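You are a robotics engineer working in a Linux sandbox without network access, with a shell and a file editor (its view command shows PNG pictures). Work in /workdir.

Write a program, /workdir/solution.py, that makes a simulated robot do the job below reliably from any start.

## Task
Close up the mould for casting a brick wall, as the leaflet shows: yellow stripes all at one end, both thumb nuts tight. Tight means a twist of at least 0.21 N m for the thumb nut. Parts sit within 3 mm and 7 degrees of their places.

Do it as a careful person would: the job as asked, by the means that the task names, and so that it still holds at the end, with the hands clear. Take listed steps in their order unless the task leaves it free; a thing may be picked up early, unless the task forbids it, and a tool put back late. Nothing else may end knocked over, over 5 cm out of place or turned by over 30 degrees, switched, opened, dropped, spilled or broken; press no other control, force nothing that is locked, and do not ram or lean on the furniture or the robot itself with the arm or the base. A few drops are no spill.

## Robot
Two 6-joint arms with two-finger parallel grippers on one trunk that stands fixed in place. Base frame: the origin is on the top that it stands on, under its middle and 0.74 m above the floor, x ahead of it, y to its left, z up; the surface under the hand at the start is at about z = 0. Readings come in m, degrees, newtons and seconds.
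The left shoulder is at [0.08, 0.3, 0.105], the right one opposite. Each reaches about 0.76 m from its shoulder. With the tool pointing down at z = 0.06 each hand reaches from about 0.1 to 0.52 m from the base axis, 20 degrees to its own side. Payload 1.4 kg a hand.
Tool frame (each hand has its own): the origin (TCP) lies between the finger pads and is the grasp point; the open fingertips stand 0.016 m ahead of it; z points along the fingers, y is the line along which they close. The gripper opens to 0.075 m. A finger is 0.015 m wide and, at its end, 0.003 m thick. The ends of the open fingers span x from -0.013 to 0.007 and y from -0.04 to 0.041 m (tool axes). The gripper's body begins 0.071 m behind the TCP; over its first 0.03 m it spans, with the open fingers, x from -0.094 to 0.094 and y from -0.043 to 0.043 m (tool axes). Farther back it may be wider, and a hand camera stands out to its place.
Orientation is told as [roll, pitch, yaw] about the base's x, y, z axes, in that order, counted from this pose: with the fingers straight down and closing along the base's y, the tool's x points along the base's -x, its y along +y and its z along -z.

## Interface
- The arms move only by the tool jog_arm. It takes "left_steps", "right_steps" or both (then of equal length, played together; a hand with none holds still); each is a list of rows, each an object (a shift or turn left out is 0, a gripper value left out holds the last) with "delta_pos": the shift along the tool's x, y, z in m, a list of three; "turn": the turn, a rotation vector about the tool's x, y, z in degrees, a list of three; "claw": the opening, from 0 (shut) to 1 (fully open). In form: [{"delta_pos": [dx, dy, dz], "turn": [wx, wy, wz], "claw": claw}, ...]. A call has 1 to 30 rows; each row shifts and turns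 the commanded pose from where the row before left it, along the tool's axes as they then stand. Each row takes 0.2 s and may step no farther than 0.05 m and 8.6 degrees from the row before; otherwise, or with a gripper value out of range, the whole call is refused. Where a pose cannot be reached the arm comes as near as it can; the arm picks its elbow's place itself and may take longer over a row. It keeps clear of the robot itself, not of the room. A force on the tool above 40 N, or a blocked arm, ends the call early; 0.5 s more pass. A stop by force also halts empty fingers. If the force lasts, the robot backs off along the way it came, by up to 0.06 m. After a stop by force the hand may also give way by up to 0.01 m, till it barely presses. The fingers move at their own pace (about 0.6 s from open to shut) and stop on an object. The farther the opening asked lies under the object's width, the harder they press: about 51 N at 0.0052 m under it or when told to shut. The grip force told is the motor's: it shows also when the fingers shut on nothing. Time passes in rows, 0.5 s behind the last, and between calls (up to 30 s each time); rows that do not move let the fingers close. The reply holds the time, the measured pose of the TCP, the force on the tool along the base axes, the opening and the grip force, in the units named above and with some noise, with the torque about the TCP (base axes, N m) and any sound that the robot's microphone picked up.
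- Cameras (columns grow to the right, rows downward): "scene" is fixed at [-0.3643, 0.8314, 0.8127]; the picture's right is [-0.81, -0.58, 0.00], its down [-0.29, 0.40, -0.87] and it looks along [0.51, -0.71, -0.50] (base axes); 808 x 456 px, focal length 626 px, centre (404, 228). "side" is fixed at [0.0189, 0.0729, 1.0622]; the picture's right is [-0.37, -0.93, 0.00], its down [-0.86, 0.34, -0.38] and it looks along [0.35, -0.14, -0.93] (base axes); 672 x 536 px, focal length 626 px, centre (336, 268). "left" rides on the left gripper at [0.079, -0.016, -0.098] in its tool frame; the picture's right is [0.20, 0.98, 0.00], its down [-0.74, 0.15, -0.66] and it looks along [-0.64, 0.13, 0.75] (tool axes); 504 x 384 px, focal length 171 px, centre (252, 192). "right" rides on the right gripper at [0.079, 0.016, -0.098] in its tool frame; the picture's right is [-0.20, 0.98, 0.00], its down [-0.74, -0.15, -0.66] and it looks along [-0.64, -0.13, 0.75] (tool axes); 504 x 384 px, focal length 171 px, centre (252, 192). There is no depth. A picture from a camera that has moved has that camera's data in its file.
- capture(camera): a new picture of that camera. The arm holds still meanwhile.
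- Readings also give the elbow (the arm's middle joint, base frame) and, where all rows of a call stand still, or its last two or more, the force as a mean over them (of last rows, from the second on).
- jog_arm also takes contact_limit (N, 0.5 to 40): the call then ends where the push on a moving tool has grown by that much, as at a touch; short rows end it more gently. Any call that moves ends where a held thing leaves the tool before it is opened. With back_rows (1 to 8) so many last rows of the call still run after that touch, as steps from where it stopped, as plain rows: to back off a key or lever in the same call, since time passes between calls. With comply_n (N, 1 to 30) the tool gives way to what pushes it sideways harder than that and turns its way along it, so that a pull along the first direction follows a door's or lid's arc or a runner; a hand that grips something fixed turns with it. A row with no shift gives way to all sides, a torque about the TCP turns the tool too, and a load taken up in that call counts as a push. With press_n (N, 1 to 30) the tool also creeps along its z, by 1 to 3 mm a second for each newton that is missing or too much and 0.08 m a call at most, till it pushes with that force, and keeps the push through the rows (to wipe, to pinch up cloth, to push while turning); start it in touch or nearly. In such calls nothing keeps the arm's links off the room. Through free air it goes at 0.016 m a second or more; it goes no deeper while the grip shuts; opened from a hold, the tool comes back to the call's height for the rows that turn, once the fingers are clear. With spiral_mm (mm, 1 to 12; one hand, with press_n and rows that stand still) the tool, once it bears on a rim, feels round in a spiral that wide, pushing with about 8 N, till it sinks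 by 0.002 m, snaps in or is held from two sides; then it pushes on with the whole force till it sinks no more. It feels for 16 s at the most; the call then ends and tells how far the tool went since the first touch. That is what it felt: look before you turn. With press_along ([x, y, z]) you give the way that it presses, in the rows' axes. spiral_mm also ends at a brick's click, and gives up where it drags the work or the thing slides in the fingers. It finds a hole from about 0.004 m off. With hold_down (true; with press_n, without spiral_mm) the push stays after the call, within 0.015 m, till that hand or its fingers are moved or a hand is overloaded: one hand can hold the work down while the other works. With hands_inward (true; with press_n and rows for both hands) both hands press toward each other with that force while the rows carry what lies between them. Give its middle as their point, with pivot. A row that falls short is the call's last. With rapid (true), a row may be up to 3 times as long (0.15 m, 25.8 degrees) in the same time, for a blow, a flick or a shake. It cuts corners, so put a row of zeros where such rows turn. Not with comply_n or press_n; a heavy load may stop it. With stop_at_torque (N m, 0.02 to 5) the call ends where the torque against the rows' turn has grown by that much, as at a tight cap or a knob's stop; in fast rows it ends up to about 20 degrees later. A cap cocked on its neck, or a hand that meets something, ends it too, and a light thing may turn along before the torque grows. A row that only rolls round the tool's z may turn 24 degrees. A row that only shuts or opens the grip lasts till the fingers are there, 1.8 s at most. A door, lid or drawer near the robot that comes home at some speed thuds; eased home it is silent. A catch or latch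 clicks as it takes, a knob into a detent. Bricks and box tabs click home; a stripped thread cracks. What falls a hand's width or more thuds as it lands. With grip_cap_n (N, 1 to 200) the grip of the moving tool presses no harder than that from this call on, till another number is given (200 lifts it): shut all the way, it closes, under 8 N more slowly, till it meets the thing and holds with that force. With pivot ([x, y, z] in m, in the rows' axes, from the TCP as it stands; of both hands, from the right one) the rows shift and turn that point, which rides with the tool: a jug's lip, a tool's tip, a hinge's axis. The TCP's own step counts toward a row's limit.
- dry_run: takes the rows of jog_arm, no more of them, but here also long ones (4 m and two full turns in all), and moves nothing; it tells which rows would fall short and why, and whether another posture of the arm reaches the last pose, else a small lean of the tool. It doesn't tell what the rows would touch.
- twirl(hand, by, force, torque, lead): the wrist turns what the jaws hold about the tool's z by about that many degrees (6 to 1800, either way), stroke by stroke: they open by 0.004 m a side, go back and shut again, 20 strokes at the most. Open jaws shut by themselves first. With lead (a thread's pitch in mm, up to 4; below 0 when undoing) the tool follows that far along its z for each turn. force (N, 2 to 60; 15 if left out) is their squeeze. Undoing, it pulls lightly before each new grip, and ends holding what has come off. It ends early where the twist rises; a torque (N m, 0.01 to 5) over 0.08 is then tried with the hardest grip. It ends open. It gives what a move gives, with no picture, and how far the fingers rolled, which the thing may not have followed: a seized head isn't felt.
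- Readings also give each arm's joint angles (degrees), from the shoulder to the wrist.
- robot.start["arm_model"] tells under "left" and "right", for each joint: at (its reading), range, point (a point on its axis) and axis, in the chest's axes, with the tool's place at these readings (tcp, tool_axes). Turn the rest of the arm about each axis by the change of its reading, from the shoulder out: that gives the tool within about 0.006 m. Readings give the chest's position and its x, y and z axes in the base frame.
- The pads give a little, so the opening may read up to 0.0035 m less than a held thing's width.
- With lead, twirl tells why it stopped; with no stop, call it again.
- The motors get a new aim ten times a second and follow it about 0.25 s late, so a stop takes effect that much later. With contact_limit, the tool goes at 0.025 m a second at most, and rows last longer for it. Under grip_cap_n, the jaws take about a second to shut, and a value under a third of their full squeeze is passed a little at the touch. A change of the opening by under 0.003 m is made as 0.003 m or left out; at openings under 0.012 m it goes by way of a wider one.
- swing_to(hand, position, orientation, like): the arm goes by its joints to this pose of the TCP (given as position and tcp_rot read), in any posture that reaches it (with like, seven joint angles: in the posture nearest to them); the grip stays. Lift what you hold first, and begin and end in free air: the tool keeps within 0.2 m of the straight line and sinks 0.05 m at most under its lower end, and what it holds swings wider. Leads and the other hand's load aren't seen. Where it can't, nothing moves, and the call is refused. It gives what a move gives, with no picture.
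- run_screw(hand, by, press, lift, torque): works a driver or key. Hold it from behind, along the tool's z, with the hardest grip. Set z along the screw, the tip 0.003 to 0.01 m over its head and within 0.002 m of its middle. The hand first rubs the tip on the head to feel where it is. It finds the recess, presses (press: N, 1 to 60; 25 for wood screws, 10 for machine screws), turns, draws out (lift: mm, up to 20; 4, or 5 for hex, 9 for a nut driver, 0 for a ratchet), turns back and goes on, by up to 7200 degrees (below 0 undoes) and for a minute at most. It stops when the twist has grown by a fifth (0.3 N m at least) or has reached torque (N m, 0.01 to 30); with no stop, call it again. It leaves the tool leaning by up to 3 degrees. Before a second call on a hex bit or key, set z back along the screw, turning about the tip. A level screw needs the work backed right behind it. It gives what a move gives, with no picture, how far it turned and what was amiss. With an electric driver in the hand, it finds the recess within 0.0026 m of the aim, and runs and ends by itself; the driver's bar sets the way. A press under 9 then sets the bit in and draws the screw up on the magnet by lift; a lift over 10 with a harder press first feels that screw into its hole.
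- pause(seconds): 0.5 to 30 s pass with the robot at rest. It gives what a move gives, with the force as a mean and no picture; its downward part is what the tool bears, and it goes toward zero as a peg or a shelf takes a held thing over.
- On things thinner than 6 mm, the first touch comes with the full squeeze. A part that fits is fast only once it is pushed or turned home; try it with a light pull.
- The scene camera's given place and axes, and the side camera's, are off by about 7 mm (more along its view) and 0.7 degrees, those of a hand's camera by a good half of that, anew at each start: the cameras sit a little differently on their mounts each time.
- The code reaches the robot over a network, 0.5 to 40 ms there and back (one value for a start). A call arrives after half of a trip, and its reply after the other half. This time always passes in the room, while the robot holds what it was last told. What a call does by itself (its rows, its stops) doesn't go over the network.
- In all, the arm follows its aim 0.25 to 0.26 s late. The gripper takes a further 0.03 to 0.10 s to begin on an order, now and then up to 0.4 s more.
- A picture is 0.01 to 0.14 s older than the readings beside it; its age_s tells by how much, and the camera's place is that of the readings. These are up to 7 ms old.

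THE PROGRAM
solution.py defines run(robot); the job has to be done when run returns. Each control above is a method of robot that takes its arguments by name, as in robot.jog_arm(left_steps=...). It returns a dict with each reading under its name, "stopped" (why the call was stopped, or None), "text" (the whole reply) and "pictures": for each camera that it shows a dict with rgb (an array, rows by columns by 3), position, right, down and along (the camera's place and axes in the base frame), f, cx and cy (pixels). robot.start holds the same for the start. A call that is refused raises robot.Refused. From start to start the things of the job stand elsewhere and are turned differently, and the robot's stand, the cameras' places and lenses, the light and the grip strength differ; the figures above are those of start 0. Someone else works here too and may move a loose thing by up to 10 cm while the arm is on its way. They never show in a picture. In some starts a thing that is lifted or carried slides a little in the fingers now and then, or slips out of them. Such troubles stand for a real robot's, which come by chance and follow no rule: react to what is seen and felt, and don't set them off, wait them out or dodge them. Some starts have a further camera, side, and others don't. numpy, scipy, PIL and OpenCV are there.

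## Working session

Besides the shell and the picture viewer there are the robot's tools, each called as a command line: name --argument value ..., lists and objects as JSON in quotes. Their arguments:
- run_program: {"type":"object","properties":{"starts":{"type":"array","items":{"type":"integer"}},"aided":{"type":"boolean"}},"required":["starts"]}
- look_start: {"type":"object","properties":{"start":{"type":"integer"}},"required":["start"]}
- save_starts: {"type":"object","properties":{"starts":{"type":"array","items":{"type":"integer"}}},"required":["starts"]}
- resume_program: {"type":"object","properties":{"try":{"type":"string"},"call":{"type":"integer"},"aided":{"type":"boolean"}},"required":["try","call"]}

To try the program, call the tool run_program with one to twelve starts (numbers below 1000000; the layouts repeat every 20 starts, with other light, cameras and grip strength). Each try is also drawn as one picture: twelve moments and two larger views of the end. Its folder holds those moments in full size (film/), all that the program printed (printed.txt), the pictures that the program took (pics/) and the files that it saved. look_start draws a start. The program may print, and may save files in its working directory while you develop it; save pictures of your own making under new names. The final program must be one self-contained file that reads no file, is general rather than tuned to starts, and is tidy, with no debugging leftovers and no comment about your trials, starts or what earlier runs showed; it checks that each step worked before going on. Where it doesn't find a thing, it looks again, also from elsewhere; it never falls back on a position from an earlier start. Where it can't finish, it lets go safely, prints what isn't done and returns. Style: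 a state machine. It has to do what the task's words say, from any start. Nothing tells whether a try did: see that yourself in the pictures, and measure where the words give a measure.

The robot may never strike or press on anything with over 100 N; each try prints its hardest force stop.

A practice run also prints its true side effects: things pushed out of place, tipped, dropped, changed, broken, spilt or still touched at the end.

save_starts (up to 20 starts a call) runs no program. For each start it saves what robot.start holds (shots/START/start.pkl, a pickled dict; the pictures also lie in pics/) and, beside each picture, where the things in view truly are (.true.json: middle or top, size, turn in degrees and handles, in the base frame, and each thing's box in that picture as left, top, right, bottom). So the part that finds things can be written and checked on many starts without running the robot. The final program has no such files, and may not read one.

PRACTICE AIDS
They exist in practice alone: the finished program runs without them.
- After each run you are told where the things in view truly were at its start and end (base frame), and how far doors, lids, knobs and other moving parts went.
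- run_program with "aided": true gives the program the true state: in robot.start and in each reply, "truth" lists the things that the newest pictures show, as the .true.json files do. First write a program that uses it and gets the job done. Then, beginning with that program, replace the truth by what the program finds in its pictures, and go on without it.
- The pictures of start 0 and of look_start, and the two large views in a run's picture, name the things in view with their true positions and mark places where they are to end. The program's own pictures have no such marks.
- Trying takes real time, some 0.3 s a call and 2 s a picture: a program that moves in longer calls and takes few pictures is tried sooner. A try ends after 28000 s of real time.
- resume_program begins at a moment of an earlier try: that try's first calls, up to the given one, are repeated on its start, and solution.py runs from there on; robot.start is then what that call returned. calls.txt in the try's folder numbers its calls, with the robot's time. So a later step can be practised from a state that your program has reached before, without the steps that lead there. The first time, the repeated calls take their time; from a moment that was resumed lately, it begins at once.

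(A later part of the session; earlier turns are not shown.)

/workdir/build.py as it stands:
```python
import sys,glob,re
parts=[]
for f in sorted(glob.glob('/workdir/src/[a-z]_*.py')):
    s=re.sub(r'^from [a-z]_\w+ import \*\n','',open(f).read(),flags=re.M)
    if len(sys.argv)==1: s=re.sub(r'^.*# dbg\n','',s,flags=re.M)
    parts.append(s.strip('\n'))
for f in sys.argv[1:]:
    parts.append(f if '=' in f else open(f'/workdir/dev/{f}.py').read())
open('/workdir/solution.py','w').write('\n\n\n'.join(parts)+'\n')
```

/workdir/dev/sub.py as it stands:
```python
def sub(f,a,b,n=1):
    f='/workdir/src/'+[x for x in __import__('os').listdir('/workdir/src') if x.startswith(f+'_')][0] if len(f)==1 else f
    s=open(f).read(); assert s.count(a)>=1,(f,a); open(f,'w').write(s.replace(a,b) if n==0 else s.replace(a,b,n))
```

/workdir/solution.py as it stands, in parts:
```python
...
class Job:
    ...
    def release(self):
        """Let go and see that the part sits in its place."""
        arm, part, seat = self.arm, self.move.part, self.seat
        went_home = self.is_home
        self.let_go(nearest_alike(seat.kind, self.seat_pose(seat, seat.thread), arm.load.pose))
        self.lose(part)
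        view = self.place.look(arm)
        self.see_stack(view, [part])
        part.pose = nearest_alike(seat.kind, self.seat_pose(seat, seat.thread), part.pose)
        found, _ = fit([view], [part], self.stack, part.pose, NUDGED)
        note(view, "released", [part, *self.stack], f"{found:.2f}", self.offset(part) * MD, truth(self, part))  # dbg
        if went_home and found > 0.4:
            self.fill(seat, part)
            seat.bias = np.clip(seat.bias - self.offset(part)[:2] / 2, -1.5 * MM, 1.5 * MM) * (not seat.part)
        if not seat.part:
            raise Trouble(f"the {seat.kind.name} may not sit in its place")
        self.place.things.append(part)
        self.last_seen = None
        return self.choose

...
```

```bash
cd /workdir && for d in runs/0[2-4]*; do [ -f $d/log.txt ] && grep -v '^\[' $d/log.txt | sed 's/  */ /g; s/\[ /[/g' | awk -v d=$(basename $d) '/^== lower/{p=1;s=d;next} /^==/{p=0} p&&/^ (first|down|spiral)/{split($0,a,"[][]"); split(a[2],b," "); split(a[4],c," "); s=s" "substr($1,1,1)b[3]"/"c[3]} p&&/ sight /{n=split($0,a,"[][]"); last=a[6]} p&&/released/{split($0,a,"[][]"); split(a[2],b," "); split(last,l," "); print s, "| L",l[1],l[2],l[3],l[6],"| R",$3,b[1],b[2],b[6],"T",a[4],a[5]; p=0}'; done | cut -c1-150
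```

```text
024_start120 f0.5/2.4 d0.2/4.5 | L 0.5 0.5 0.7 0.1 | R 0.94 0.1 0.4 0.2 T -0.5 -0.3 1.0  1
024_start122 f1.1/5.2 d1.1/5.1 | L 0.6 0.7 1.1 0.1 | R 0.92 0.6 0.2 -0.2 T 0.6 -0.1 0.0  0
024_start124 f0.8/0.1 d0.8/0.9 | L -0.0 -0.2 0.6 -0.1 | R 0.92 -0.1 0.2 -0.2 T 0.1 0.8 1.0  1
025_start123 f0.3/-1.3 | L -0.1 0.0 0.5 -0.1 | R 0.95 0.2 -0.1 -0.0 T 0.3 -0.6 0.0  0
025_start125 f-0.2/4.1 | L -0.2 -0.2 0.4 0.1 | R 0.97 -0.4 -0.2 -0.0 T -0.3 -0.9 0.0  0
025_start126 f0.2/3.6 | L 0.8 0.1 0.6 -0.1 | R 0.92 0.4 0.1 -0.0 T -0.2 -0.8 1.0  1
025_start128 f-0.5/5.7 | L -0.2 0.5 0.3 -0.1 | R 0.96 -0.2 -0.2 -0.0 T -0.1 -0.8 0.0  0
025_start129 f-0.9/7.2 | L -0.3 0.3 -0.1 -0.2 | R 0.93 0.2 -0.1 0.3 T 0.2 -0.5 0.0  0
025_start130 f-0.4/2.3 | L -0.4 0.3 -0.3 -0.1 | R 0.91 0.3 -0.2 0.1 T 0.1 -0.3 0.0  0
027_start132 f0.3/9.2 | L -0.6 0.6 0.7 0.1 | R 0.95 -0.6 -0.1 0.2 T 0.3 -0.7 0.0  0
029_start126 f0.2/4.5 | L 0.7 -0.1 0.5 -0.2 | R 0.93 0.8 0.1 -0.2 T -0.1 0.1 0.0  0
029_start127 f0.2/-0.9 | L -0.5 0.1 0.7 -0.3 | R 0.94 -0.5 -0.1 -0.0 T 0.4 -0.6 1.0  1
029_start130 f-0.4/-1.0 | L -0.7 -0.1 -0.2 -0.2 | R 0.91 0.3 -0.2 0.1 T 0.1 -0.2 0.0  0
029_start131 f-0.3/0.7 | L -0.3 0.1 -0.2 -0.1 | R 0.96 -0.2 0.0 -0.4 T 0.3 -0.7 0.0  0
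029_start132 f0.6/10.2 d0.7/7.2 | L -0.6 1.0 0.9 0.0 | R 0.96 -0.3 -0.1 -0.0 T 0.4 -0.6 0.0  0
029_start133 f-0.1/0.6 | L 0.3 0.3 0.1 -0.1 | R 0.96 0.3 0.2 0.0 T -0.2 -0.4 0.0  0
029_start134 f-0.1/1.5 | L 0.2 -0.8 -0.1 -0.0 | R 0.95 0.3 0.3 -0.1 T 0.1 -0.7 0.0  0
029_start135 f0.0/3.8 | L 0.3 -0.6 0.3 0.1 | R 0.92 0.1 0.1 0.1 T 0.3 -0.6 0.0  0
030_start140 f0.3/2.6 | L -0.6 -0.3 1.2 0.1 | R 0.94 0.0 -0.0 0.1 T 0.4 0.1 0.0  0
030_start142 f-0.7/2.7 | L 0.3 -0.1 -0.2 0.3 | R 0.89 0.8 0.0 0.0 T 0.5 -0.3 0.0  0
030_start153 f0.6/2.0 d0.5/5.2 | L 0.9 -0.6 0.7 0.1 | R 0.93 0.4 0.0 -0.0 T -0.1 -0.4 1.0  1
030_start155 f-0.0/4.9 | L 0.1 0.1 0.3 0.0 | R 0.92 0.2 0.1 0.1 T -0.1 -0.6 1.0  1
033_start161 f-0.4/0.1 | L -0.3 0.4 -0.2 -0.1 | R 0.94 -0.2 0.3 -0.1 T 0.4 -0.7 0.0  0
033_start164 f-0.7/0.8 | L -0.6 0.2 -0.5 0.1 | R 0.91 -0.4 0.3 -0.1 T 0.3 -0.0 0.0  0
033_start168 f-0.2/1.3 | L 0.0 0.5 -0.0 -0.0 | R 0.94 0.5 -0.4 -0.1 T 0.2 -1.1 0.0  0
033_start173 f-0.3/1.1 | L 0.1 0.4 -0.3 0.2 | R 0.93 0.4 0.0 0.1 T 0.0 -0.3 0.0  0
033_start176 f0.2/6.1 | L 0.4 -0.2 0.8 0.0 | R 0.96 0.0 0.0 0.1 T -0.0 -1.0 1.0  1
033_start177 f-0.3/-2.2 | L -0.7 -0.7 0.1 -0.2 | R 0.93 -0.2 0.3 -0.1 T 0.2 -0.5 0.0  0
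033_start178 f0.4/1.8 | L 0.3 0.9 0.9 -0.2 | R 0.93 -0.2 0.2 -0.1 T -0.3 0.1 0.0  0
033_start179 f1.0/1.3 d-0.6/2.0 | L 0.1 -0.5 -0.2 0.1 | R 0.97 0.2 0.1 -0.3 T 0.7 -0.3 0.0  0
036_start207 f-0.5/2.6 | L 0.4 0.3 -0.0 -0.2 | R 0.91 0.4 -0.5 -0.2 T -0.0 -0.1 0.0  0
036_start209 f0.3/3.3 | L -0.7 -0.3 0.4 -0.1 | R 0.90 -0.5 -0.3 0.0 T -0.3 -0.9 1.0  1
044_start268 f0.7/1.2 d-0.3/1.3 | L -0.6 -0.2 0.7 0.0 | R 0.89 -1.8 0.0 -0.2 T 0.0 -0.9 2.0  1
045_start264 f-0.1/-1.0 | L -0.4 -0.2 0.3 0.1 | R 0.93 0.2 0.2 0.2 T 0.2 -0.2 0.0  0
048_start268 f0.1/1.0 | L -0.6 -0.2 1.1 0.4 | R 0.89 -0.7 -0.5 0.4 T -0.3 -0.6 1.0  1
049_start264 f1.3/4.3 d1.1/6.9 | L 2.7 -0.1 1.4 0.0 | R 0.74 -0.9 0.2 0.1 T -0.9 -4.1 2.0  1
049_start268 f0.8/6.8 d0.8/5.8 | L -0.0 2.0 1.3 -0.1 | R 0.90 -1.4 -0.1 -0.1 T 0.1 -1.0 2.0  1
049_start268 f-0.4/0.4 | L -0.0 0.6 -0.1 -0.3 | R 0.91 -0.2 0.1 0.1 T 0.4 -0.5 0.0  0
049_start269 f1.8/8.5 d1.5/12.5 | L -1.6 1.3 2.6 -0.5 | R 0.92 -0.7 0.3 -0.3 T 0.3 -0.4 1.0  1
```

```bash
cd /workdir && python3 - <<'E'
exec(open('/workdir/dev/sub.py').read())
sub('j','if went_home and found > 0.4:','if went_home and found > (0.8 if part.kind.large else 0.4):')
E
python3 build.py && awk 'length>120' solution.py; wc -l solution.py; python3 -c "import solution"; python3 -m pyflakes solution.py 2>&1 | head; grep -n "dbg\|truth\|open(" solution.py; cp solution.py dev/final_050.py
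```

```text
2559 solution.py
python3.13: No module named pyflakes
```

run_program --starts '[283,285,286,289,294,299,304,308]'

```text
start 283: the program ran to its end; ended at 3226 s after 2088 calls; force stops 0; side effects: none; picture: runs/050_start283/film.png
truly, at the start (base frame, m): mould clamp base middle [0.25, -0.323, 0.04], turned -89.0 degrees; lower mould half middle [0.136, -0.14, 0.009], turned 169.0 degrees; window core middle [0.174, -0.35, 0.013], turned -56.0 degrees; door core middle [0.319, -0.285, 0.013], turned 174.0 degrees; window core middle [0.382, -0.199, 0.013], turned 99.0 degrees; round vent core middle [0.449, -0.41, 0.013], turned 112.0 degrees; upper mould half middle [0.338, -0.089, 0.008], turned -135.0 degrees; plywood clamp plate middle [0.38, -0.375, 0.015], turned -90.0 degrees; pressure collar middle [0.443, -0.233, 0.005], turned 173.0 degrees; pressure collar middle [0.126, -0.452, 0.005], turned 169.0 degrees; pouring cup middle [0.445, -0.616, 0.018], turned 148.0 degrees; air riser middle [0.176, -0.532, 0.019], turned 163.0 degrees; air riser middle [0.393, -0.695, 0.019], turned 111.0 degrees; thumb nut middle [0.301, -0.519, 0.008], turned -51.0 degrees; thumb nut middle [0.253, -0.599, 0.008], turned 71.0 degrees; brick chimney middle [0.425, 0.322, 0.021], turned -90.0 degrees
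truly, at the end (base frame, m): mould clamp base middle [0.249, -0.323, 0.04], turned -89.0 degrees; lower mould half middle [0.249, -0.323, 0.018], turned -89.0 degrees; window core middle [0.252, -0.286, 0.026], turned -89.0 degrees; door core middle [0.246, -0.314, 0.026], turned 91.0 degrees; window core middle [0.253, -0.342, 0.027], turned -179.0 degrees; round vent core middle [0.256, -0.365, 0.027], turned -168.0 degrees; upper mould half middle [0.25, -0.322, 0.035], turned -89.0 degrees; plywood clamp plate middle [0.25, -0.323, 0.048], turned -89.0 degrees; pressure collar middle [0.25, -0.418, 0.058], turned 85.0 degrees; pressure collar middle [0.247, -0.227, 0.058], turned -59.0 degrees; pouring cup middle [0.249, -0.265, 0.061], turned -123.0 degrees; air riser middle [0.236, -0.383, 0.063], turned -178.0 degrees; air riser middle [0.069, 0.193, 0.006], turned -89.0 degrees; thumb nut middle [0.248, -0.227, 0.07], turned -104.0 degrees; thumb nut middle [0.251, -0.419, 0.07], turned 85.0 degrees; goods shed base middle [0.296, 0.3, 0.01], turned -90.0 degrees
Trouble: the air riser slipped out of the right hand.
Trouble: the air riser was not found.
Trouble: the air riser was not found.
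Trouble: the air riser was not found.
Trouble: the air riser was not found.
Trouble: the air riser was not found.
Trouble: the air riser was not found.
Trouble: the air riser was not found.
Trouble: the air riser was not found.
Trouble: the air riser was not found.
Trouble: the air riser was not found.
Not done: step 8, air riser not placed.

start 285: the program crashed; ended at 128 s after 116 calls; force stops 0; side effects: none; picture: runs/050_start285/film.png
truly, at the start (base frame, m): mould clamp base middle [0.256, -0.323, 0.04], turned 86.0 degrees; lower mould half middle [0.193, -0.143, 0.009], turned 8.0 degrees; window core middle [0.401, -0.18, 0.013], turned -97.0 degrees; door core middle [0.314, -0.157, 0.013], turned -170.0 degrees; window core middle [0.161, -0.263, 0.013], turned 101.0 degrees; round vent core middle [0.35, 0.001, 0.013], turned 57.0 degrees; upper mould half middle [0.449, -0.063, 0.008], turned -86.0 degrees; plywood clamp plate middle [0.43, -0.325, 0.015], turned -90.0 degrees; pressure collar middle [0.473, -0.565, 0.005], turned 60.0 degrees; pouring cup middle [0.125, -0.543, 0.018], turned 109.0 degrees; air riser middle [0.364, -0.286, 0.019], turned 104.0 degrees; air riser middle [0.07, -0.538, 0.019], turned 32.0 degrees; thumb nut middle [0.235, -0.49, 0.008], turned 53.0 degrees; thumb nut middle [0.336, -0.515, 0.008], turned 64.0 degrees; water butt middle [0.475, 0.266, 0.015], turned -90.0 degrees; goods shed base middle [0.346, 0.35, 0.01], turned -90.0 degrees
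truly, at the end (base frame, m): mould clamp base middle [0.256, -0.323, 0.04], turned 86.0 degrees; lower mould half middle [0.193, -0.143, 0.009], turned 8.0 degrees; window core middle [0.401, -0.18, 0.013], turned -97.0 degrees; door core middle [0.314, -0.157, 0.013], turned -170.0 degrees; window core middle [0.161, -0.263, 0.013], turned 101.0 degrees; round vent core middle [0.35, 0.001, 0.013], turned 57.0 degrees; upper mould half middle [0.449, -0.063, 0.008], turned -86.0 degrees; plywood clamp plate middle [0.43, -0.325, 0.015], turned -90.0 degrees; pressure collar middle [0.473, -0.565, 0.005], turned 60.0 degrees; pressure collar middle [0.127, -0.457, 0.005], turned 73.0 degrees; pouring cup middle [0.125, -0.543, 0.018], turned 109.0 degrees; air riser middle [0.364, -0.286, 0.019], turned 104.0 degrees; air riser middle [0.07, -0.538, 0.019], turned 32.0 degrees; thumb nut middle [0.235, -0.49, 0.008], turned 53.0 degrees; thumb nut middle [0.336, -0.515, 0.008], turned 64.0 degrees; grooved timber post middle [0.26, 0.173, 0.041], turned -90.0 degrees
Trouble: not enough values to unpack (expected 2, got 0).
Trouble: not enough values to unpack (expected 2, got 0).
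Traceback (most recent call last):
  File "solution.py", line 2559, in run
    job.work(job.calibrate)
    ~~~~~~~~^^^^^^^^^^^^^^^
  File "solution.py", line 2547, in work
    state = state()
  File "solution.py", line 2156, in identify
    place.things += find_leaflet(views)
                    ~~~~~~~~~~~~^^^^^^^
  File "solution.py", line 1401, in find_leaflet
    edges = evidence(views, Thing(LEAFLET, pose), [], shifts)[0]
            ~~~~~~~~^^^^^^^^^^^^^^^^^^^^^^^^^^^^^^^^^^^^^^^^^
  File "solution.py", line 1220, in evidence
    sums[row] += coloured(view, colour, view.project(points + shifts[:, None])[0]).sum(1)
                 ~~~~~~~~^^^^^^^^^^^^^^^^^^^^^^^^^^^^^^^^^^^^^^^^^^^^^^^^^^^^^^^^^
  File "solution.py", line 1103, in coloured
    tints = sample(view.tints, pixels) / np.float32(1000)
                   ^^^^^^^^^^
  File "solution.py", line 549, in tints
    red, green, blue = np.moveaxis(self.logs - self.mat_colour, -1, 0)
                                   ~~~~~~~~~~^~~~~~~~~~~~~~~~~
TypeError: unsupported operand type(s) for -: 'float' and 'NoneType'

start 286: the program ran to its end; ended at 981 s after 657 calls; force stops 0; side effects: none; picture: runs/050_start286/film.png
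truly, at the start (base frame, m): mould clamp base middle [0.293, -0.234, 0.04], turned -89.0 degrees; lower mould half middle [0.142, -0.079, 0.009], turned -74.0 degrees; window core middle [0.283, 0.003, 0.013], turned 30.0 degrees; door core middle [0.37, -0.138, 0.013], turned -11.0 degrees; window core middle [0.173, 0.033, 0.013], turned -41.0 degrees; round vent core middle [0.225, -0.223, 0.013], turned -146.0 degrees; upper mould half middle [0.435, 0.014, 0.008], turned -98.0 degrees; plywood clamp plate middle [0.43, -0.225, 0.015], turned -90.0 degrees; pressure collar middle [0.195, -0.38, 0.005], turned -16.0 degrees; pouring cup middle [0.359, -0.44, 0.018], turned -17.0 degrees; air riser middle [0.219, -0.18, 0.019], turned -175.0 degrees; air riser middle [0.346, -0.485, 0.019], turned -70.0 degrees; thumb nut middle [0.293, -0.393, 0.008], turned -113.0 degrees; thumb nut middle [0.303, -0.466, 0.008], turned -24.0 degrees; slate roof middle [0.43, 0.235, 0.026], turned -90.0 degrees; grooved timber post middle [0.31, 0.273, 0.041], turned -90.0 degrees
truly, at the end (base frame, m): mould clamp base middle [0.293, -0.234, 0.04], turned -89.0 degrees; lower mould half middle [0.293, -0.234, 0.018], turned -89.0 degrees; window core middle [0.297, -0.198, 0.026], turned 0.0 degrees; door core middle [0.29, -0.226, 0.026], turned 91.0 degrees; window core middle [0.298, -0.254, 0.026], turned 1.0 degrees; round vent core middle [0.3, -0.277, 0.027], turned 132.0 degrees; upper mould half middle [0.293, -0.234, 0.035], turned -89.0 degrees; plywood clamp plate middle [0.293, -0.234, 0.048], turned -89.0 degrees; pressure collar middle [0.292, -0.138, 0.058], turned 118.0 degrees; pressure collar middle [0.294, -0.329, 0.058], turned 34.0 degrees;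 pouring cup middle [0.291, -0.177, 0.061], turned 106.0 degrees; air riser middle [0.28, -0.295, 0.063], turned 112.0 degrees; air riser middle [0.308, -0.295, 0.063], turned -49.0 degrees; thumb nut middle [0.291, -0.138, 0.07], turned -143.0 degrees; thumb nut middle [0.294, -0.33, 0.07], turned -33.0 degrees; grooved timber post middle [0.26, 0.273, 0.041], turned -90.0 degrees
Trouble: the window core is not where it was.
The mould is closed up and both thumb nuts are tight.

start 289: the program ran to its end; ended at 1043 s after 654 calls; force stops 0; side effects: none; picture: runs/050_start289/film.png
truly, at the start (base frame, m): mould clamp base middle [0.24, -0.11, 0.04], turned -159.0 degrees; lower mould half middle [0.173, 0.079, 0.009], turned -13.0 degrees; window core middle [0.452, -0.032, 0.013], turned -114.0 degrees; door core middle [0.349, 0.064, 0.013], turned 42.0 degrees; window core middle [0.299, 0.018, 0.013], turned -160.0 degrees; round vent core middle [0.331, -0.25, 0.013], turned -125.0 degrees; upper mould half middle [0.425, 0.084, 0.008], turned -96.0 degrees; plywood clamp plate middle [0.431, -0.175, 0.015], turned -90.0 degrees; pressure collar middle [0.205, -0.254, 0.005], turned -126.0 degrees; pressure collar middle [0.479, -0.318, 0.005], turned 72.0 degrees; pouring cup middle [0.462, -0.452, 0.011], turned 105.0 degrees; air riser middle [0.168, -0.306, 0.019], turned -134.0 degrees; air riser middle [0.368, -0.468, 0.019], turned 70.0 degrees; thumb nut middle [0.504, -0.415, 0.008], turned 124.0 degrees; thumb nut middle [0.363, -0.4, 0.008], turned 103.0 degrees; slate roof middle [0.431, 0.285, 0.026], turned -90.0 degrees
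truly, at the end (base frame, m): mould clamp base middle [0.24, -0.111, 0.04], turned -159.0 degrees; lower mould half middle [0.239, -0.111, 0.018], turned -159.0 degrees; window core middle [0.222, -0.122, 0.026], turned -159.0 degrees; door core middle [0.246, -0.105, 0.026], turned 21.0 degrees; window core middle [0.274, -0.102, 0.026], turned -69.0 degrees; round vent core middle [0.201, -0.132, 0.027], turned -35.0 degrees; upper mould half middle [0.239, -0.111, 0.035], turned -159.0 degrees; plywood clamp plate middle [0.24, -0.111, 0.048], turned -159.0 degrees; pressure collar middle [0.329, -0.076, 0.058], turned -93.0 degrees; pressure collar middle [0.151, -0.145, 0.058], turned 179.0 degrees; pouring cup middle [0.294, -0.09, 0.061], turned 90.0 degrees; air riser middle [0.179, -0.119, 0.063], turned -108.0 degrees; air riser middle [0.189, -0.146, 0.063], turned -10.0 degrees; thumb nut middle [0.15, -0.145, 0.07], turned 148.0 degrees; thumb nut middle [0.329, -0.077, 0.07], turned 57.0 degrees; grooved timber post middle [0.261, 0.323, 0.041], turned -90.0 degrees
The mould is closed up and both thumb nuts are tight.

start 294: the program ran to its end; ended at 967 s after 608 calls; force stops 0; side effects: none; picture: runs/050_start294/film.png
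truly, at the start (base frame, m): mould clamp base middle [0.294, -0.134, 0.04], turned -88.0 degrees; lower mould half middle [0.285, 0.107, 0.009], turned -112.0 degrees; window core middle [0.409, 0.225, 0.013], turned -68.0 degrees; door core middle [0.084, 0.072, 0.013], turned 125.0 degrees; window core middle [0.187, -0.18, 0.013], turned -133.0 degrees; round vent core middle [0.364, -0.222, 0.013], turned -38.0 degrees; upper mould half middle [0.433, 0.149, 0.008], turned 3.0 degrees; plywood clamp plate middle [0.43, -0.125, 0.015], turned -90.0 degrees; pressure collar middle [0.375, -0.115, 0.005], turned -60.0 degrees; pressure collar middle [0.56, -0.384, 0.005], turned -68.0 degrees; pouring cup middle [0.193, -0.264, 0.018], turned -55.0 degrees; air riser middle [0.37, -0.162, 0.019], turned 10.0 degrees; air riser middle [0.311, -0.282, 0.019], turned 39.0 degrees; thumb nut middle [0.231, -0.373, 0.008], turned -69.0 degrees; thumb nut middle [0.312, -0.341, 0.008], turned 99.0 degrees; slate roof middle [0.43, 0.335, 0.026], turned -90.0 degrees
truly, at the end (base frame, m): mould clamp base middle [0.293, -0.134, 0.04], turned -88.0 degrees; lower mould half middle [0.293, -0.135, 0.018], turned -88.0 degrees; window core middle [0.298, -0.154, 0.026], turned 2.0 degrees; door core middle [0.29, -0.126, 0.026], turned 92.0 degrees; window core middle [0.297, -0.098, 0.026], turned -178.0 degrees; round vent core middle [0.301, -0.177, 0.026], turned -8.0 degrees; upper mould half middle [0.294, -0.134, 0.035], turned -88.0 degrees; plywood clamp plate middle [0.293, -0.134, 0.048], turned -88.0 degrees; pressure collar middle [0.29, -0.039, 0.058], turned -112.0 degrees; pressure collar middle [0.296, -0.23, 0.058], turned -18.0 degrees; pouring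 cup middle [0.291, -0.076, 0.061], turned 62.0 degrees; air riser middle [0.309, -0.194, 0.063], turned 9.0 degrees; air riser middle [0.281, -0.194, 0.063], turned 175.0 degrees; thumb nut middle [0.29, -0.038, 0.07], turned -53.0 degrees; thumb nut middle [0.296, -0.23, 0.07], turned 152.0 degrees; grooved timber post middle [0.26, 0.325, 0.041], turned -90.0 degrees
The mould is closed up and both thumb nuts are tight.

start 299: the program ran to its end; ended at 920 s after 744 calls; force stops 0; side effects: none; picture: runs/050_start299/film.png
truly, at the start (base frame, m): mould clamp base middle [0.333, -0.302, 0.04], turned 94.0 degrees; lower mould half middle [0.307, -0.037, 0.009], turned -164.0 degrees; window core middle [0.486, -0.167, 0.013], turned -7.0 degrees; door core middle [0.24, -0.204, 0.013], turned -132.0 degrees; window core middle [0.459, -0.466, 0.013], turned 109.0 degrees; round vent core middle [0.213, -0.333, 0.013], turned -14.0 degrees; upper mould half middle [0.577, -0.027, 0.008], turned 163.0 degrees; plywood clamp plate middle [0.43, -0.325, 0.015], turned -90.0 degrees; pressure collar middle [0.194, -0.452, 0.005], turned 73.0 degrees; pressure collar middle [0.166, -0.237, 0.005], turned -134.0 degrees; pouring cup middle [0.124, -0.442, 0.018], turned -123.0 degrees; air riser middle [0.491, -0.413, 0.019], turned -69.0 degrees; air riser middle [0.482, -0.321, 0.019], turned -87.0 degrees; thumb nut middle [0.501, -0.527, 0.008], turned 165.0 degrees; thumb nut middle [0.324, -0.639, 0.008], turned -175.0 degrees; water butt middle [0.475, 0.266, 0.015], turned -90.0 degrees
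truly, at the end (base frame, m): mould clamp base middle [0.332, -0.303, 0.04], turned 94.0 degrees; lower mould half middle [0.332, -0.303, 0.018], turned 94.0 degrees; window core middle [0.326, -0.283, 0.026], turned 4.0 degrees; door core middle [0.335, -0.311, 0.026], turned 94.0 degrees; window core middle [0.33, -0.339, 0.026], turned 94.0 degrees; round vent core middle [0.323, -0.26, 0.027], turned 18.0 degrees; upper mould half middle [0.331, -0.302, 0.035], turned 94.0 degrees; plywood clamp plate middle [0.332, -0.303, 0.048], turned 94.0 degrees; pressure collar middle [0.325, -0.208, 0.058], turned 129.0 degrees; pressure collar middle [0.338, -0.399, 0.058], turned -120.0 degrees; pouring cup middle [0.335, -0.361, 0.061], turned -109.0 degrees; air riser middle [0.314, -0.244, 0.063], turned -82.0 degrees; air riser middle [0.342, -0.242, 0.063], turned -36.0 degrees; thumb nut middle [0.325, -0.207, 0.07], turned -126.0 degrees; thumb nut middle [0.338, -0.399, 0.07], turned 138.0 degrees; goods shed base middle [0.346, 0.35, 0.01], turned -90.0 degrees
The mould is closed up and both thumb nuts are tight.

start 304: the program ran to its end; ended at 973 s after 771 calls; force stops 0; side effects: none; picture: runs/050_start304/film.png
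truly, at the start (base frame, m): mould clamp base middle [0.288, -0.106, 0.04], turned -96.0 degrees; lower mould half middle [0.236, 0.154, 0.009], turned 17.0 degrees; window core middle [0.202, 0.016, 0.013], turned 39.0 degrees; door core middle [0.374, 0.002, 0.013], turned 90.0 degrees; window core middle [0.17, -0.11, 0.013], turned 25.0 degrees; round vent core middle [0.182, 0.07, 0.013], turned -138.0 degrees; upper mould half middle [0.436, 0.184, 0.008], turned -168.0 degrees; plywood clamp plate middle [0.43, -0.125, 0.015], turned -90.0 degrees; pressure collar middle [0.351, -0.395, 0.005], turned -32.0 degrees; pressure collar middle [0.175, -0.203, 0.005], turned -42.0 degrees; pouring cup middle [0.491, -0.298, 0.018], turned -37.0 degrees; air riser middle [0.241, -0.356, 0.019], turned 170.0 degrees; air riser middle [0.115, -0.198, 0.019], turned 168.0 degrees; thumb nut middle [0.305, -0.266, 0.008], turned 107.0 degrees; thumb nut middle [0.198, -0.313, 0.008], turned -49.0 degrees; slate roof middle [0.43, 0.335, 0.026], turned -90.0 degrees
truly, at the end (base frame, m): mould clamp base middle [0.287, -0.106, 0.04], turned -96.0 degrees; lower mould half middle [0.287, -0.106, 0.018], turned -96.0 degrees; door core middle [0.285, -0.098, 0.026], turned 84.0 degrees; window core middle [0.295, -0.071, 0.026], turned -6.0 degrees; upper mould half middle [0.287, -0.107, 0.035], turned -96.0 degrees; plywood clamp plate middle [0.287, -0.106, 0.048], turned -96.0 degrees; pressure collar middle [0.277, -0.201, 0.058], turned -10.0 degrees; pressure collar middle [0.297, -0.01, 0.058], turned 15.0 degrees; pouring cup middle [0.293, -0.049, 0.061], turned 44.0 degrees; air riser middle [0.295, -0.167, 0.063], turned -155.0 degrees; air riser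 middle [0.267, -0.165, 0.063], turned -103.0 degrees; thumb nut middle [0.277, -0.202, 0.07], turned -178.0 degrees; thumb nut middle [0.297, -0.011, 0.07], turned -58.0 degrees; grooved timber post middle [0.26, 0.325, 0.041], turned -90.0 degrees; grooved timber post middle [0.26, 0.373, 0.041], turned -90.0 degrees; grooved timber post middle [0.26, 0.277, 0.041], turned -90.0 degrees
The mould is closed up and both thumb nuts are tight.

start 308: the program ran to its end; ended at 1064 s after 682 calls; force stops 0; side effects: none; picture: runs/050_start308/film.png
truly, at the start (base frame, m): mould clamp base middle [0.232, -0.15, 0.04], turned 164.0 degrees; lower mould half middle [0.165, 0.154, 0.009], turned -22.0 degrees; window core middle [0.34, 0.084, 0.013], turned 137.0 degrees; door core middle [0.29, -0.01, 0.013], turned 75.0 degrees; window core middle [0.555, 0.13, 0.013], turned 101.0 degrees; round vent core middle [0.302, 0.152, 0.013], turned 47.0 degrees; upper mould half middle [0.441, 0.086, 0.008], turned 78.0 degrees; plywood clamp plate middle [0.43, -0.125, 0.015], turned -90.0 degrees; pressure collar middle [0.311, -0.346, 0.005], turned 168.0 degrees; pressure collar middle [0.48, -0.4, 0.005], turned 12.0 degrees; pouring cup middle [0.391, -0.283, 0.018], turned -177.0 degrees; air riser middle [0.502, -0.159, 0.019], turned -135.0 degrees; air riser middle [0.331, -0.416, 0.019], turned -32.0 degrees; thumb nut middle [0.459, -0.343, 0.008], turned 146.0 degrees; thumb nut middle [0.217, -0.351, 0.008], turned 172.0 degrees; slate roof middle [0.43, 0.335, 0.026], turned -90.0 degrees
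truly, at the end (base frame, m): mould clamp base middle [0.232, -0.149, 0.04], turned 163.0 degrees; lower mould half middle [0.233, -0.149, 0.018], turned 163.0 degrees; window core middle [0.266, -0.163, 0.026], turned 164.0 degrees; door core middle [0.241, -0.148, 0.026], turned -16.0 degrees; window core middle [0.213, -0.147, 0.027], turned 73.0 degrees; round vent core middle [0.19, -0.143, 0.027], turned 62.0 degrees; upper mould half middle [0.234, -0.149, 0.035], turned 164.0 degrees; plywood clamp plate middle [0.232, -0.148, 0.048], turned 163.0 degrees; pressure collar middle [0.324, -0.176, 0.058], turned -175.0 degrees; pressure collar middle [0.141, -0.122, 0.058], turned 61.0 degrees; pouring cup middle [0.288, -0.165, 0.061], turned 166.0 degrees; air riser middle [0.171, -0.145, 0.063], turned -118.0 degrees; air riser middle [0.179, -0.118, 0.063], turned -32.0 degrees; thumb nut middle [0.14, -0.122, 0.07], turned -147.0 degrees; thumb nut middle [0.324, -0.177, 0.07], turned 139.0 degrees; grooved timber post middle [0.26, 0.325, 0.041], turned -90.0 degrees
Trouble: the thumb nut is not tight yet.
Trouble: the thumb nut is not tight yet.
The mould is closed up and both thumb nuts are tight.
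```

```bash
cd /workdir && cat src/h_workplace.py
```

```text
from g_grasps import *


# ---------------------------------------------------------------------------
# The workplace: both arms, what is known to lie where, and looking round.
# ---------------------------------------------------------------------------

# Close to the shoulder, where nothing stands in the way: heading, lean, roll and side lean in degrees.
FIRST_LOOKS = ((0, 25, 0, 0), (-8, 30, 35, 0), (10, 15, -25, 10), (25, 30, -45, 0), (35, 20, 10, -10), (15, 38, 0, 0))
SEARCH_ORDER = (LOWER, UPPER, PLATE, RACK, BASE, CUP, DOOR, VENT, NUT, RISER, COLLAR, WINDOW)


def table_spots(span, gap):
    x, y = (spaced(low, high, gap) for low, high in span.T)
    return np.stack(np.broadcast_arrays(x[:, None], y, 0), -1).reshape(-1, 3)


def span_round(spot, reach):
    return np.clip(spot[:2] + np.array([[-reach], [reach]]), *WORK_SPAN)


def sure_merit(kind):
    return 1.05 if kind.large and kind is not RACK else 0.8


class Workplace:
    def __init__(self, robot):
        self.left, self.right = self.arms = Arm(robot, "left"), Arm(robot, "right")
        self.home = self.right.reading
        self.random = np.random.default_rng(0)
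        self.things = []
        self.views = []
        self.mould_lost = False
        self.berth = 0.02

    @property
    def stand(self):
        """The place of the robot's base, from where the right hand truly was at the start."""
        arm = self.right
        hand = arm.frames(arm.true_joints(joints_for(arm.side, self.home), arm.errors))[-1]
        return shift(*(hand - self.home)[:2, 3])

    def other(self, arm):
        return self.left if arm is self.right else self.right

    def of_kind(self, kind):
        return [thing for thing in self.things if thing.kind is kind]

    def missing(self):
        return [kind for kind in SEARCH_ORDER if kind in KINDS and len(self.of_kind(kind)) < kind.count]

    def besides(self, *things):
        return [thing for thing in self.things if thing not in things]

    def obstacles(self, arm, ignore=(), other_joints=None):
        other = self.other(arm)
        joints = other.joints if other_joints is None else other_joints
        tip = np.r_[other.frames(joints)[-1][:3, 3], 0.025]
        balls = np.vstack([other.beads(joints, other.width)[2 * len(FINGER_BEADS)::2], tip]) + [0, 0, 0, self.berth]
        found = [column(x, y, z - radius, z + radius, radius) for x, y, z, radius in balls]
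        found += [obstacle for thing in self.besides(*ignore) for obstacle in obstacles_of(thing)]
        if not self.of_kind(LEAFLET):
            found.append(ANY_LEAFLET)
        if self.mould_lost or not self.of_kind(BASE):
            found.append(ANY_PART)
        return ROOM + robot_stand(self.stand, 0.074, 0.012) + found

    def travel(self, arm, goal):
        """Move the arm to these joint angles by a free way; false if there is none.

        Where the robot balks, the arm goes back to the last corner and from then on gives the other a wider berth.
        """
        way = free_way(arm, goal, self.obstacles(arm), self.random)
        if way is None or arm.follow(way):
            return way is not None
        detours = norm(way[:-1] - arm.joints) + norm(way[1:] - arm.joints) - norm(np.diff(way, axis=0))
        arm.follow([arm.joints, way[detours.argmin()]])
        self.berth = min(self.berth + 0.01, 0.06)
        return False

    def look(self, arm):
        view, other = arm.look(), self.other(arm)
        view.add_robot(np.vstack([moved_beads(arm.frames(arm.joints)[1], UPPER_ARM_BEADS),
                                  moved_beads(self.stand, STAND_BEADS),
                                  other.beads(other.joints, other.width)[2 * len(FINGER_BEADS):]]))
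        if not arm.calibrated:
            self.views.append(view)
        return view

    def near_shoulder(self, arm, heading, out, height, *angles):
        spot = arm.shoulder * [1, 1, 0] + [out * np.cos(heading), out * np.sin(heading), height]
        return arm.joints_at(hand_poses(arm, spot, *angles))

    def rest_joints(self, arm):
        return self.near_shoulder(arm, (15 if arm is self.left else 0) * DEG, 0.18, 0.165, 10 * DEG)

    def rest(self, arm):
        goal = self.rest_joints(arm)
        if norm(arm.joints - goal) > 6 * DEG and not any(self.travel(arm, goal) for _ in range(3)):
            raise Trouble(f"the {arm.side} arm found no free way back")

    def find_mat(self):
        """Draw both hands in, then find where the robot stands by the mat."""
        arm = self.right
        for each in self.arms:
            each.follow([each.joints, self.rest_joints(each)])
            each.set_fingers(0.015)
        for out in (0.26, 0.29, 0.23):
            for heading, *angles in np.array(FIRST_LOOKS) * DEG:
                arm.follow([arm.joints, self.near_shoulder(arm, heading, out, 0.17, *angles)])
                self.look(arm)
                if arm.sightings:
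                    arm.calibrate()
            if len(arm.sightings) >= 4:
                return self.settle(arm)
        raise Trouble("the work mat was not found")

    def settle(self, arm):
        """Calibrate the arm and bring its pictures into line with the grid and the border of the mat."""
        arm.calibrate()
        views = [view for view in self.views if view.arm is arm]
        for view in views:
            view.pose = arm.camera_at(view.told, arm.errors)
        arm.stand = shift(*arm.errors[:2]) @ shift(*mat_offset(views)) @ arm.stand
        arm.errors[:2] = 0
        arm.sightings = []
        for view in views:
            arm.place(view)
        arm.calibrate()
        arm.mat_colour = np.median([view.mat_colour for view in views if view.mat_colour is not None], 0)
        for view in views:
            view.mat_colour = arm.mat_colour if view.mat_colour is None else view.mat_colour
        if not self.left.sightings:
            self.left.stand = self.stand

    def lookouts(self, arm, spots, keep_out):
        """Free postures, how much room each leaves, and how well each shows each spot."""
        postures, obstacles = high_poses(arm, 5000, self.random), self.obstacles(arm) + keep_out
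        room = in_batches(lambda some: arm_clearance(arm, some, arm.beads(some, arm.width, arm.held), obstacles),
                          postures)
        postures, room = postures[room > 0.018], room[room > 0.018]
        return postures, room, np.minimum(in_batches(lambda some: sharpness(arm, some, spots), postures), 1.0) ** 2

    def survey(self, arm, count, span=WORK_SPAN, height=0.0, keep_out=ANY_PART, earlier=()):
        """Look over a part of the table from the postures that show most of what has been seen least."""
        self.rest(self.other(arm))
        spots, views = table_spots(span, np.ptp(span, axis=0).max() / 28) + UP * height, []
        seen = np.zeros(len(spots))
        for view in earlier:
            seen += view.shows(view.project(spots)[0]) * (view.focal * MM / norm(spots - view.eye)) ** 2 / 2
        postures, room, shown = self.lookouts(arm, spots, [keep_out, ANY_LOOSE_PART])
        bearings = unit((arm.frames(postures)[-1] @ arm.mount)[:, :3, 3] - spots.mean(0))
        novelty = np.ones(len(postures))
        on_mat = ((spots[:, :2] > MAT_SPAN[0]) & (spots[:, :2] < MAT_SPAN[1])).all(1) * (not arm.calibrated)
        for number in range(count):
            gain = (1 - np.exp(-2 * shown)) @ (np.exp(-2 * seen) + on_mat * (0.03 if number > 4 else 0.3))
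            gain = gain * novelty / (1 + 0.25 * norm((postures - arm.joints) * JOINT_COST))
            gain *= room > (0.018 if len(arm.sightings) > 3 else 0.035)
            for best in np.argsort(-gain)[:8]:
                if gain[best] > 0 and self.travel(arm, postures[best]):
                    views.append(self.look(arm))
                    if arm.held:
                        views[-1].paint(views[-1].free, arm.load.corners, margin=6)
                    seen += shown[best]
                    novelty[norm(postures - postures[best]) < 30 * DEG] = 0
                    novelty *= np.minimum(0.1 + norm(bearings - bearings[best]) / (0.8 if count < 5 else 0.2), 1)
                    break
            if arm.sightings and not arm.calibrated:
                arm.calibrate()
        return views

    def close_views(self, thing, count, reach=0.012):
        """Pictures of a thing from several sides."""
        room = column(*thing.middle[:2], 0, thing.middle[2] + 0.025, thing.kind.radius + 0.01)
        for arm in self.arms_for(thing.middle):
            views = self.survey(arm, count, span_round(thing.middle, reach), thing.middle[2], room)
            if len(views) > 1:
                return views
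        raise Trouble(f"no camera can get a look at the {thing.kind.name}")

    def calibrate(self, arm, count):
        for more in (count, 4, 4, 4, 4):
            self.survey(arm, more, earlier=self.views)
            if len(arm.sightings) >= 7:
                break
        if len(arm.sightings) >= 4:
            arm.calibrated = True
            self.settle(arm)

    def arms_for(self, spot):
        """The arms that can be trusted, the handier for the spot first."""
        return sorted((arm for arm in self.arms if arm.calibrated),
                      key=lambda arm: norm(arm.shoulder - spot) + 0.1 * (arm is self.left))

    def identify(self, kind, views):
        """Add the things of this kind, as they were laid out; doubtful ones get a closer look first."""
        for thing, worth in find(views, kind, self.things, 2 + 2 * kind.count, WORK_SPAN, kind.rest)[:3]:
            if len(self.of_kind(kind)) < kind.count and worth > 0.45:
                if worth > sure_merit(kind) or self.confirm(thing, False):
                    self.things.append(thing)

    def recover(self, kind, views, span, ruled_out):
        """Add missing things of this kind, however they have come to lie; ruled_out collects false leads."""
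        tried = [lead.middle for lead in ruled_out if lead.kind is kind]
        leads = [thing for thing, worth in find(views, kind, self.things, 7, span)
                 if worth > 0.3 and all(norm(thing.middle - spot) > 0.015 for spot in tried)]
        for thing in leads[:3]:
            if kind in self.missing():
                ruled_out.append(Thing(kind, thing.pose))
                if self.confirm(thing):
                    self.things.append(thing)

    def confirm(self, thing, may_be_askew=True):
        """Look at a thing closely and correct its pose; true if it is there."""
        kind, others = thing.kind, self.things
        views = self.close_views(thing, 3 + may_be_askew, 0.05 if kind.large else 0.012)
        before = Thing(kind, thing.pose)  # dbg
        best, _ = search(views, kind, [thing.pose, *poses_near(kind, thing.foot, yaw_of(thing.pose))], others, 0.006)
        found, _ = slide_to_edges(views, best, others)
        level = found, merit(evidence(views, best, others))[0]  # dbg
        if may_be_askew and found < 0.85:
            tumbled, share = tumble(views, best, others, self.random)
            if share > found + 0.08:
                best, found = tumbled, share
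        thing.pose, thing.askew, worth = best.pose, best.askew, merit(evidence(views, best, others))[0]
        keep(views, "confirm", before, others, thing)  # dbg
        print("  confirm", views[0].path[-7:-4], kind.name, thing.middle * 1000, "%.2f %.2f -> %.2f %.2f" % (*level, found, worth), thing.askew, round(tilt_of(thing.pose) / DEG), truth(self, thing))  # dbg
        return found > 0.45 + 0.1 * thing.askew and worth > (0.35 if kind is WINDOW else 0.75 * sure_merit(kind))

    def review(self, views, things):
        """Follow small shifts of the things, and return those that are plainly not where they were."""
        gone = []
        for thing in things:
            others, trial = self.besides(thing), Thing(thing.kind, thing.pose)
            close = [view for view in nearest_views(views, thing.middle, others, 3)
                     if norm(view.eye - thing.middle) < 0.3]
            found, expected = slide_to_edges(close, trial, others)
            if found > 0.75 and len(close) > 1:
                thing.pose = trial.pose
            elif expected > 25 and found < (0.6 if thing.kind.large else 0.3):
                print("  gone", thing.kind.name, round(found, 2), round(expected), truth(self, thing))  # dbg
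                gone.append(thing)
        return gone
```

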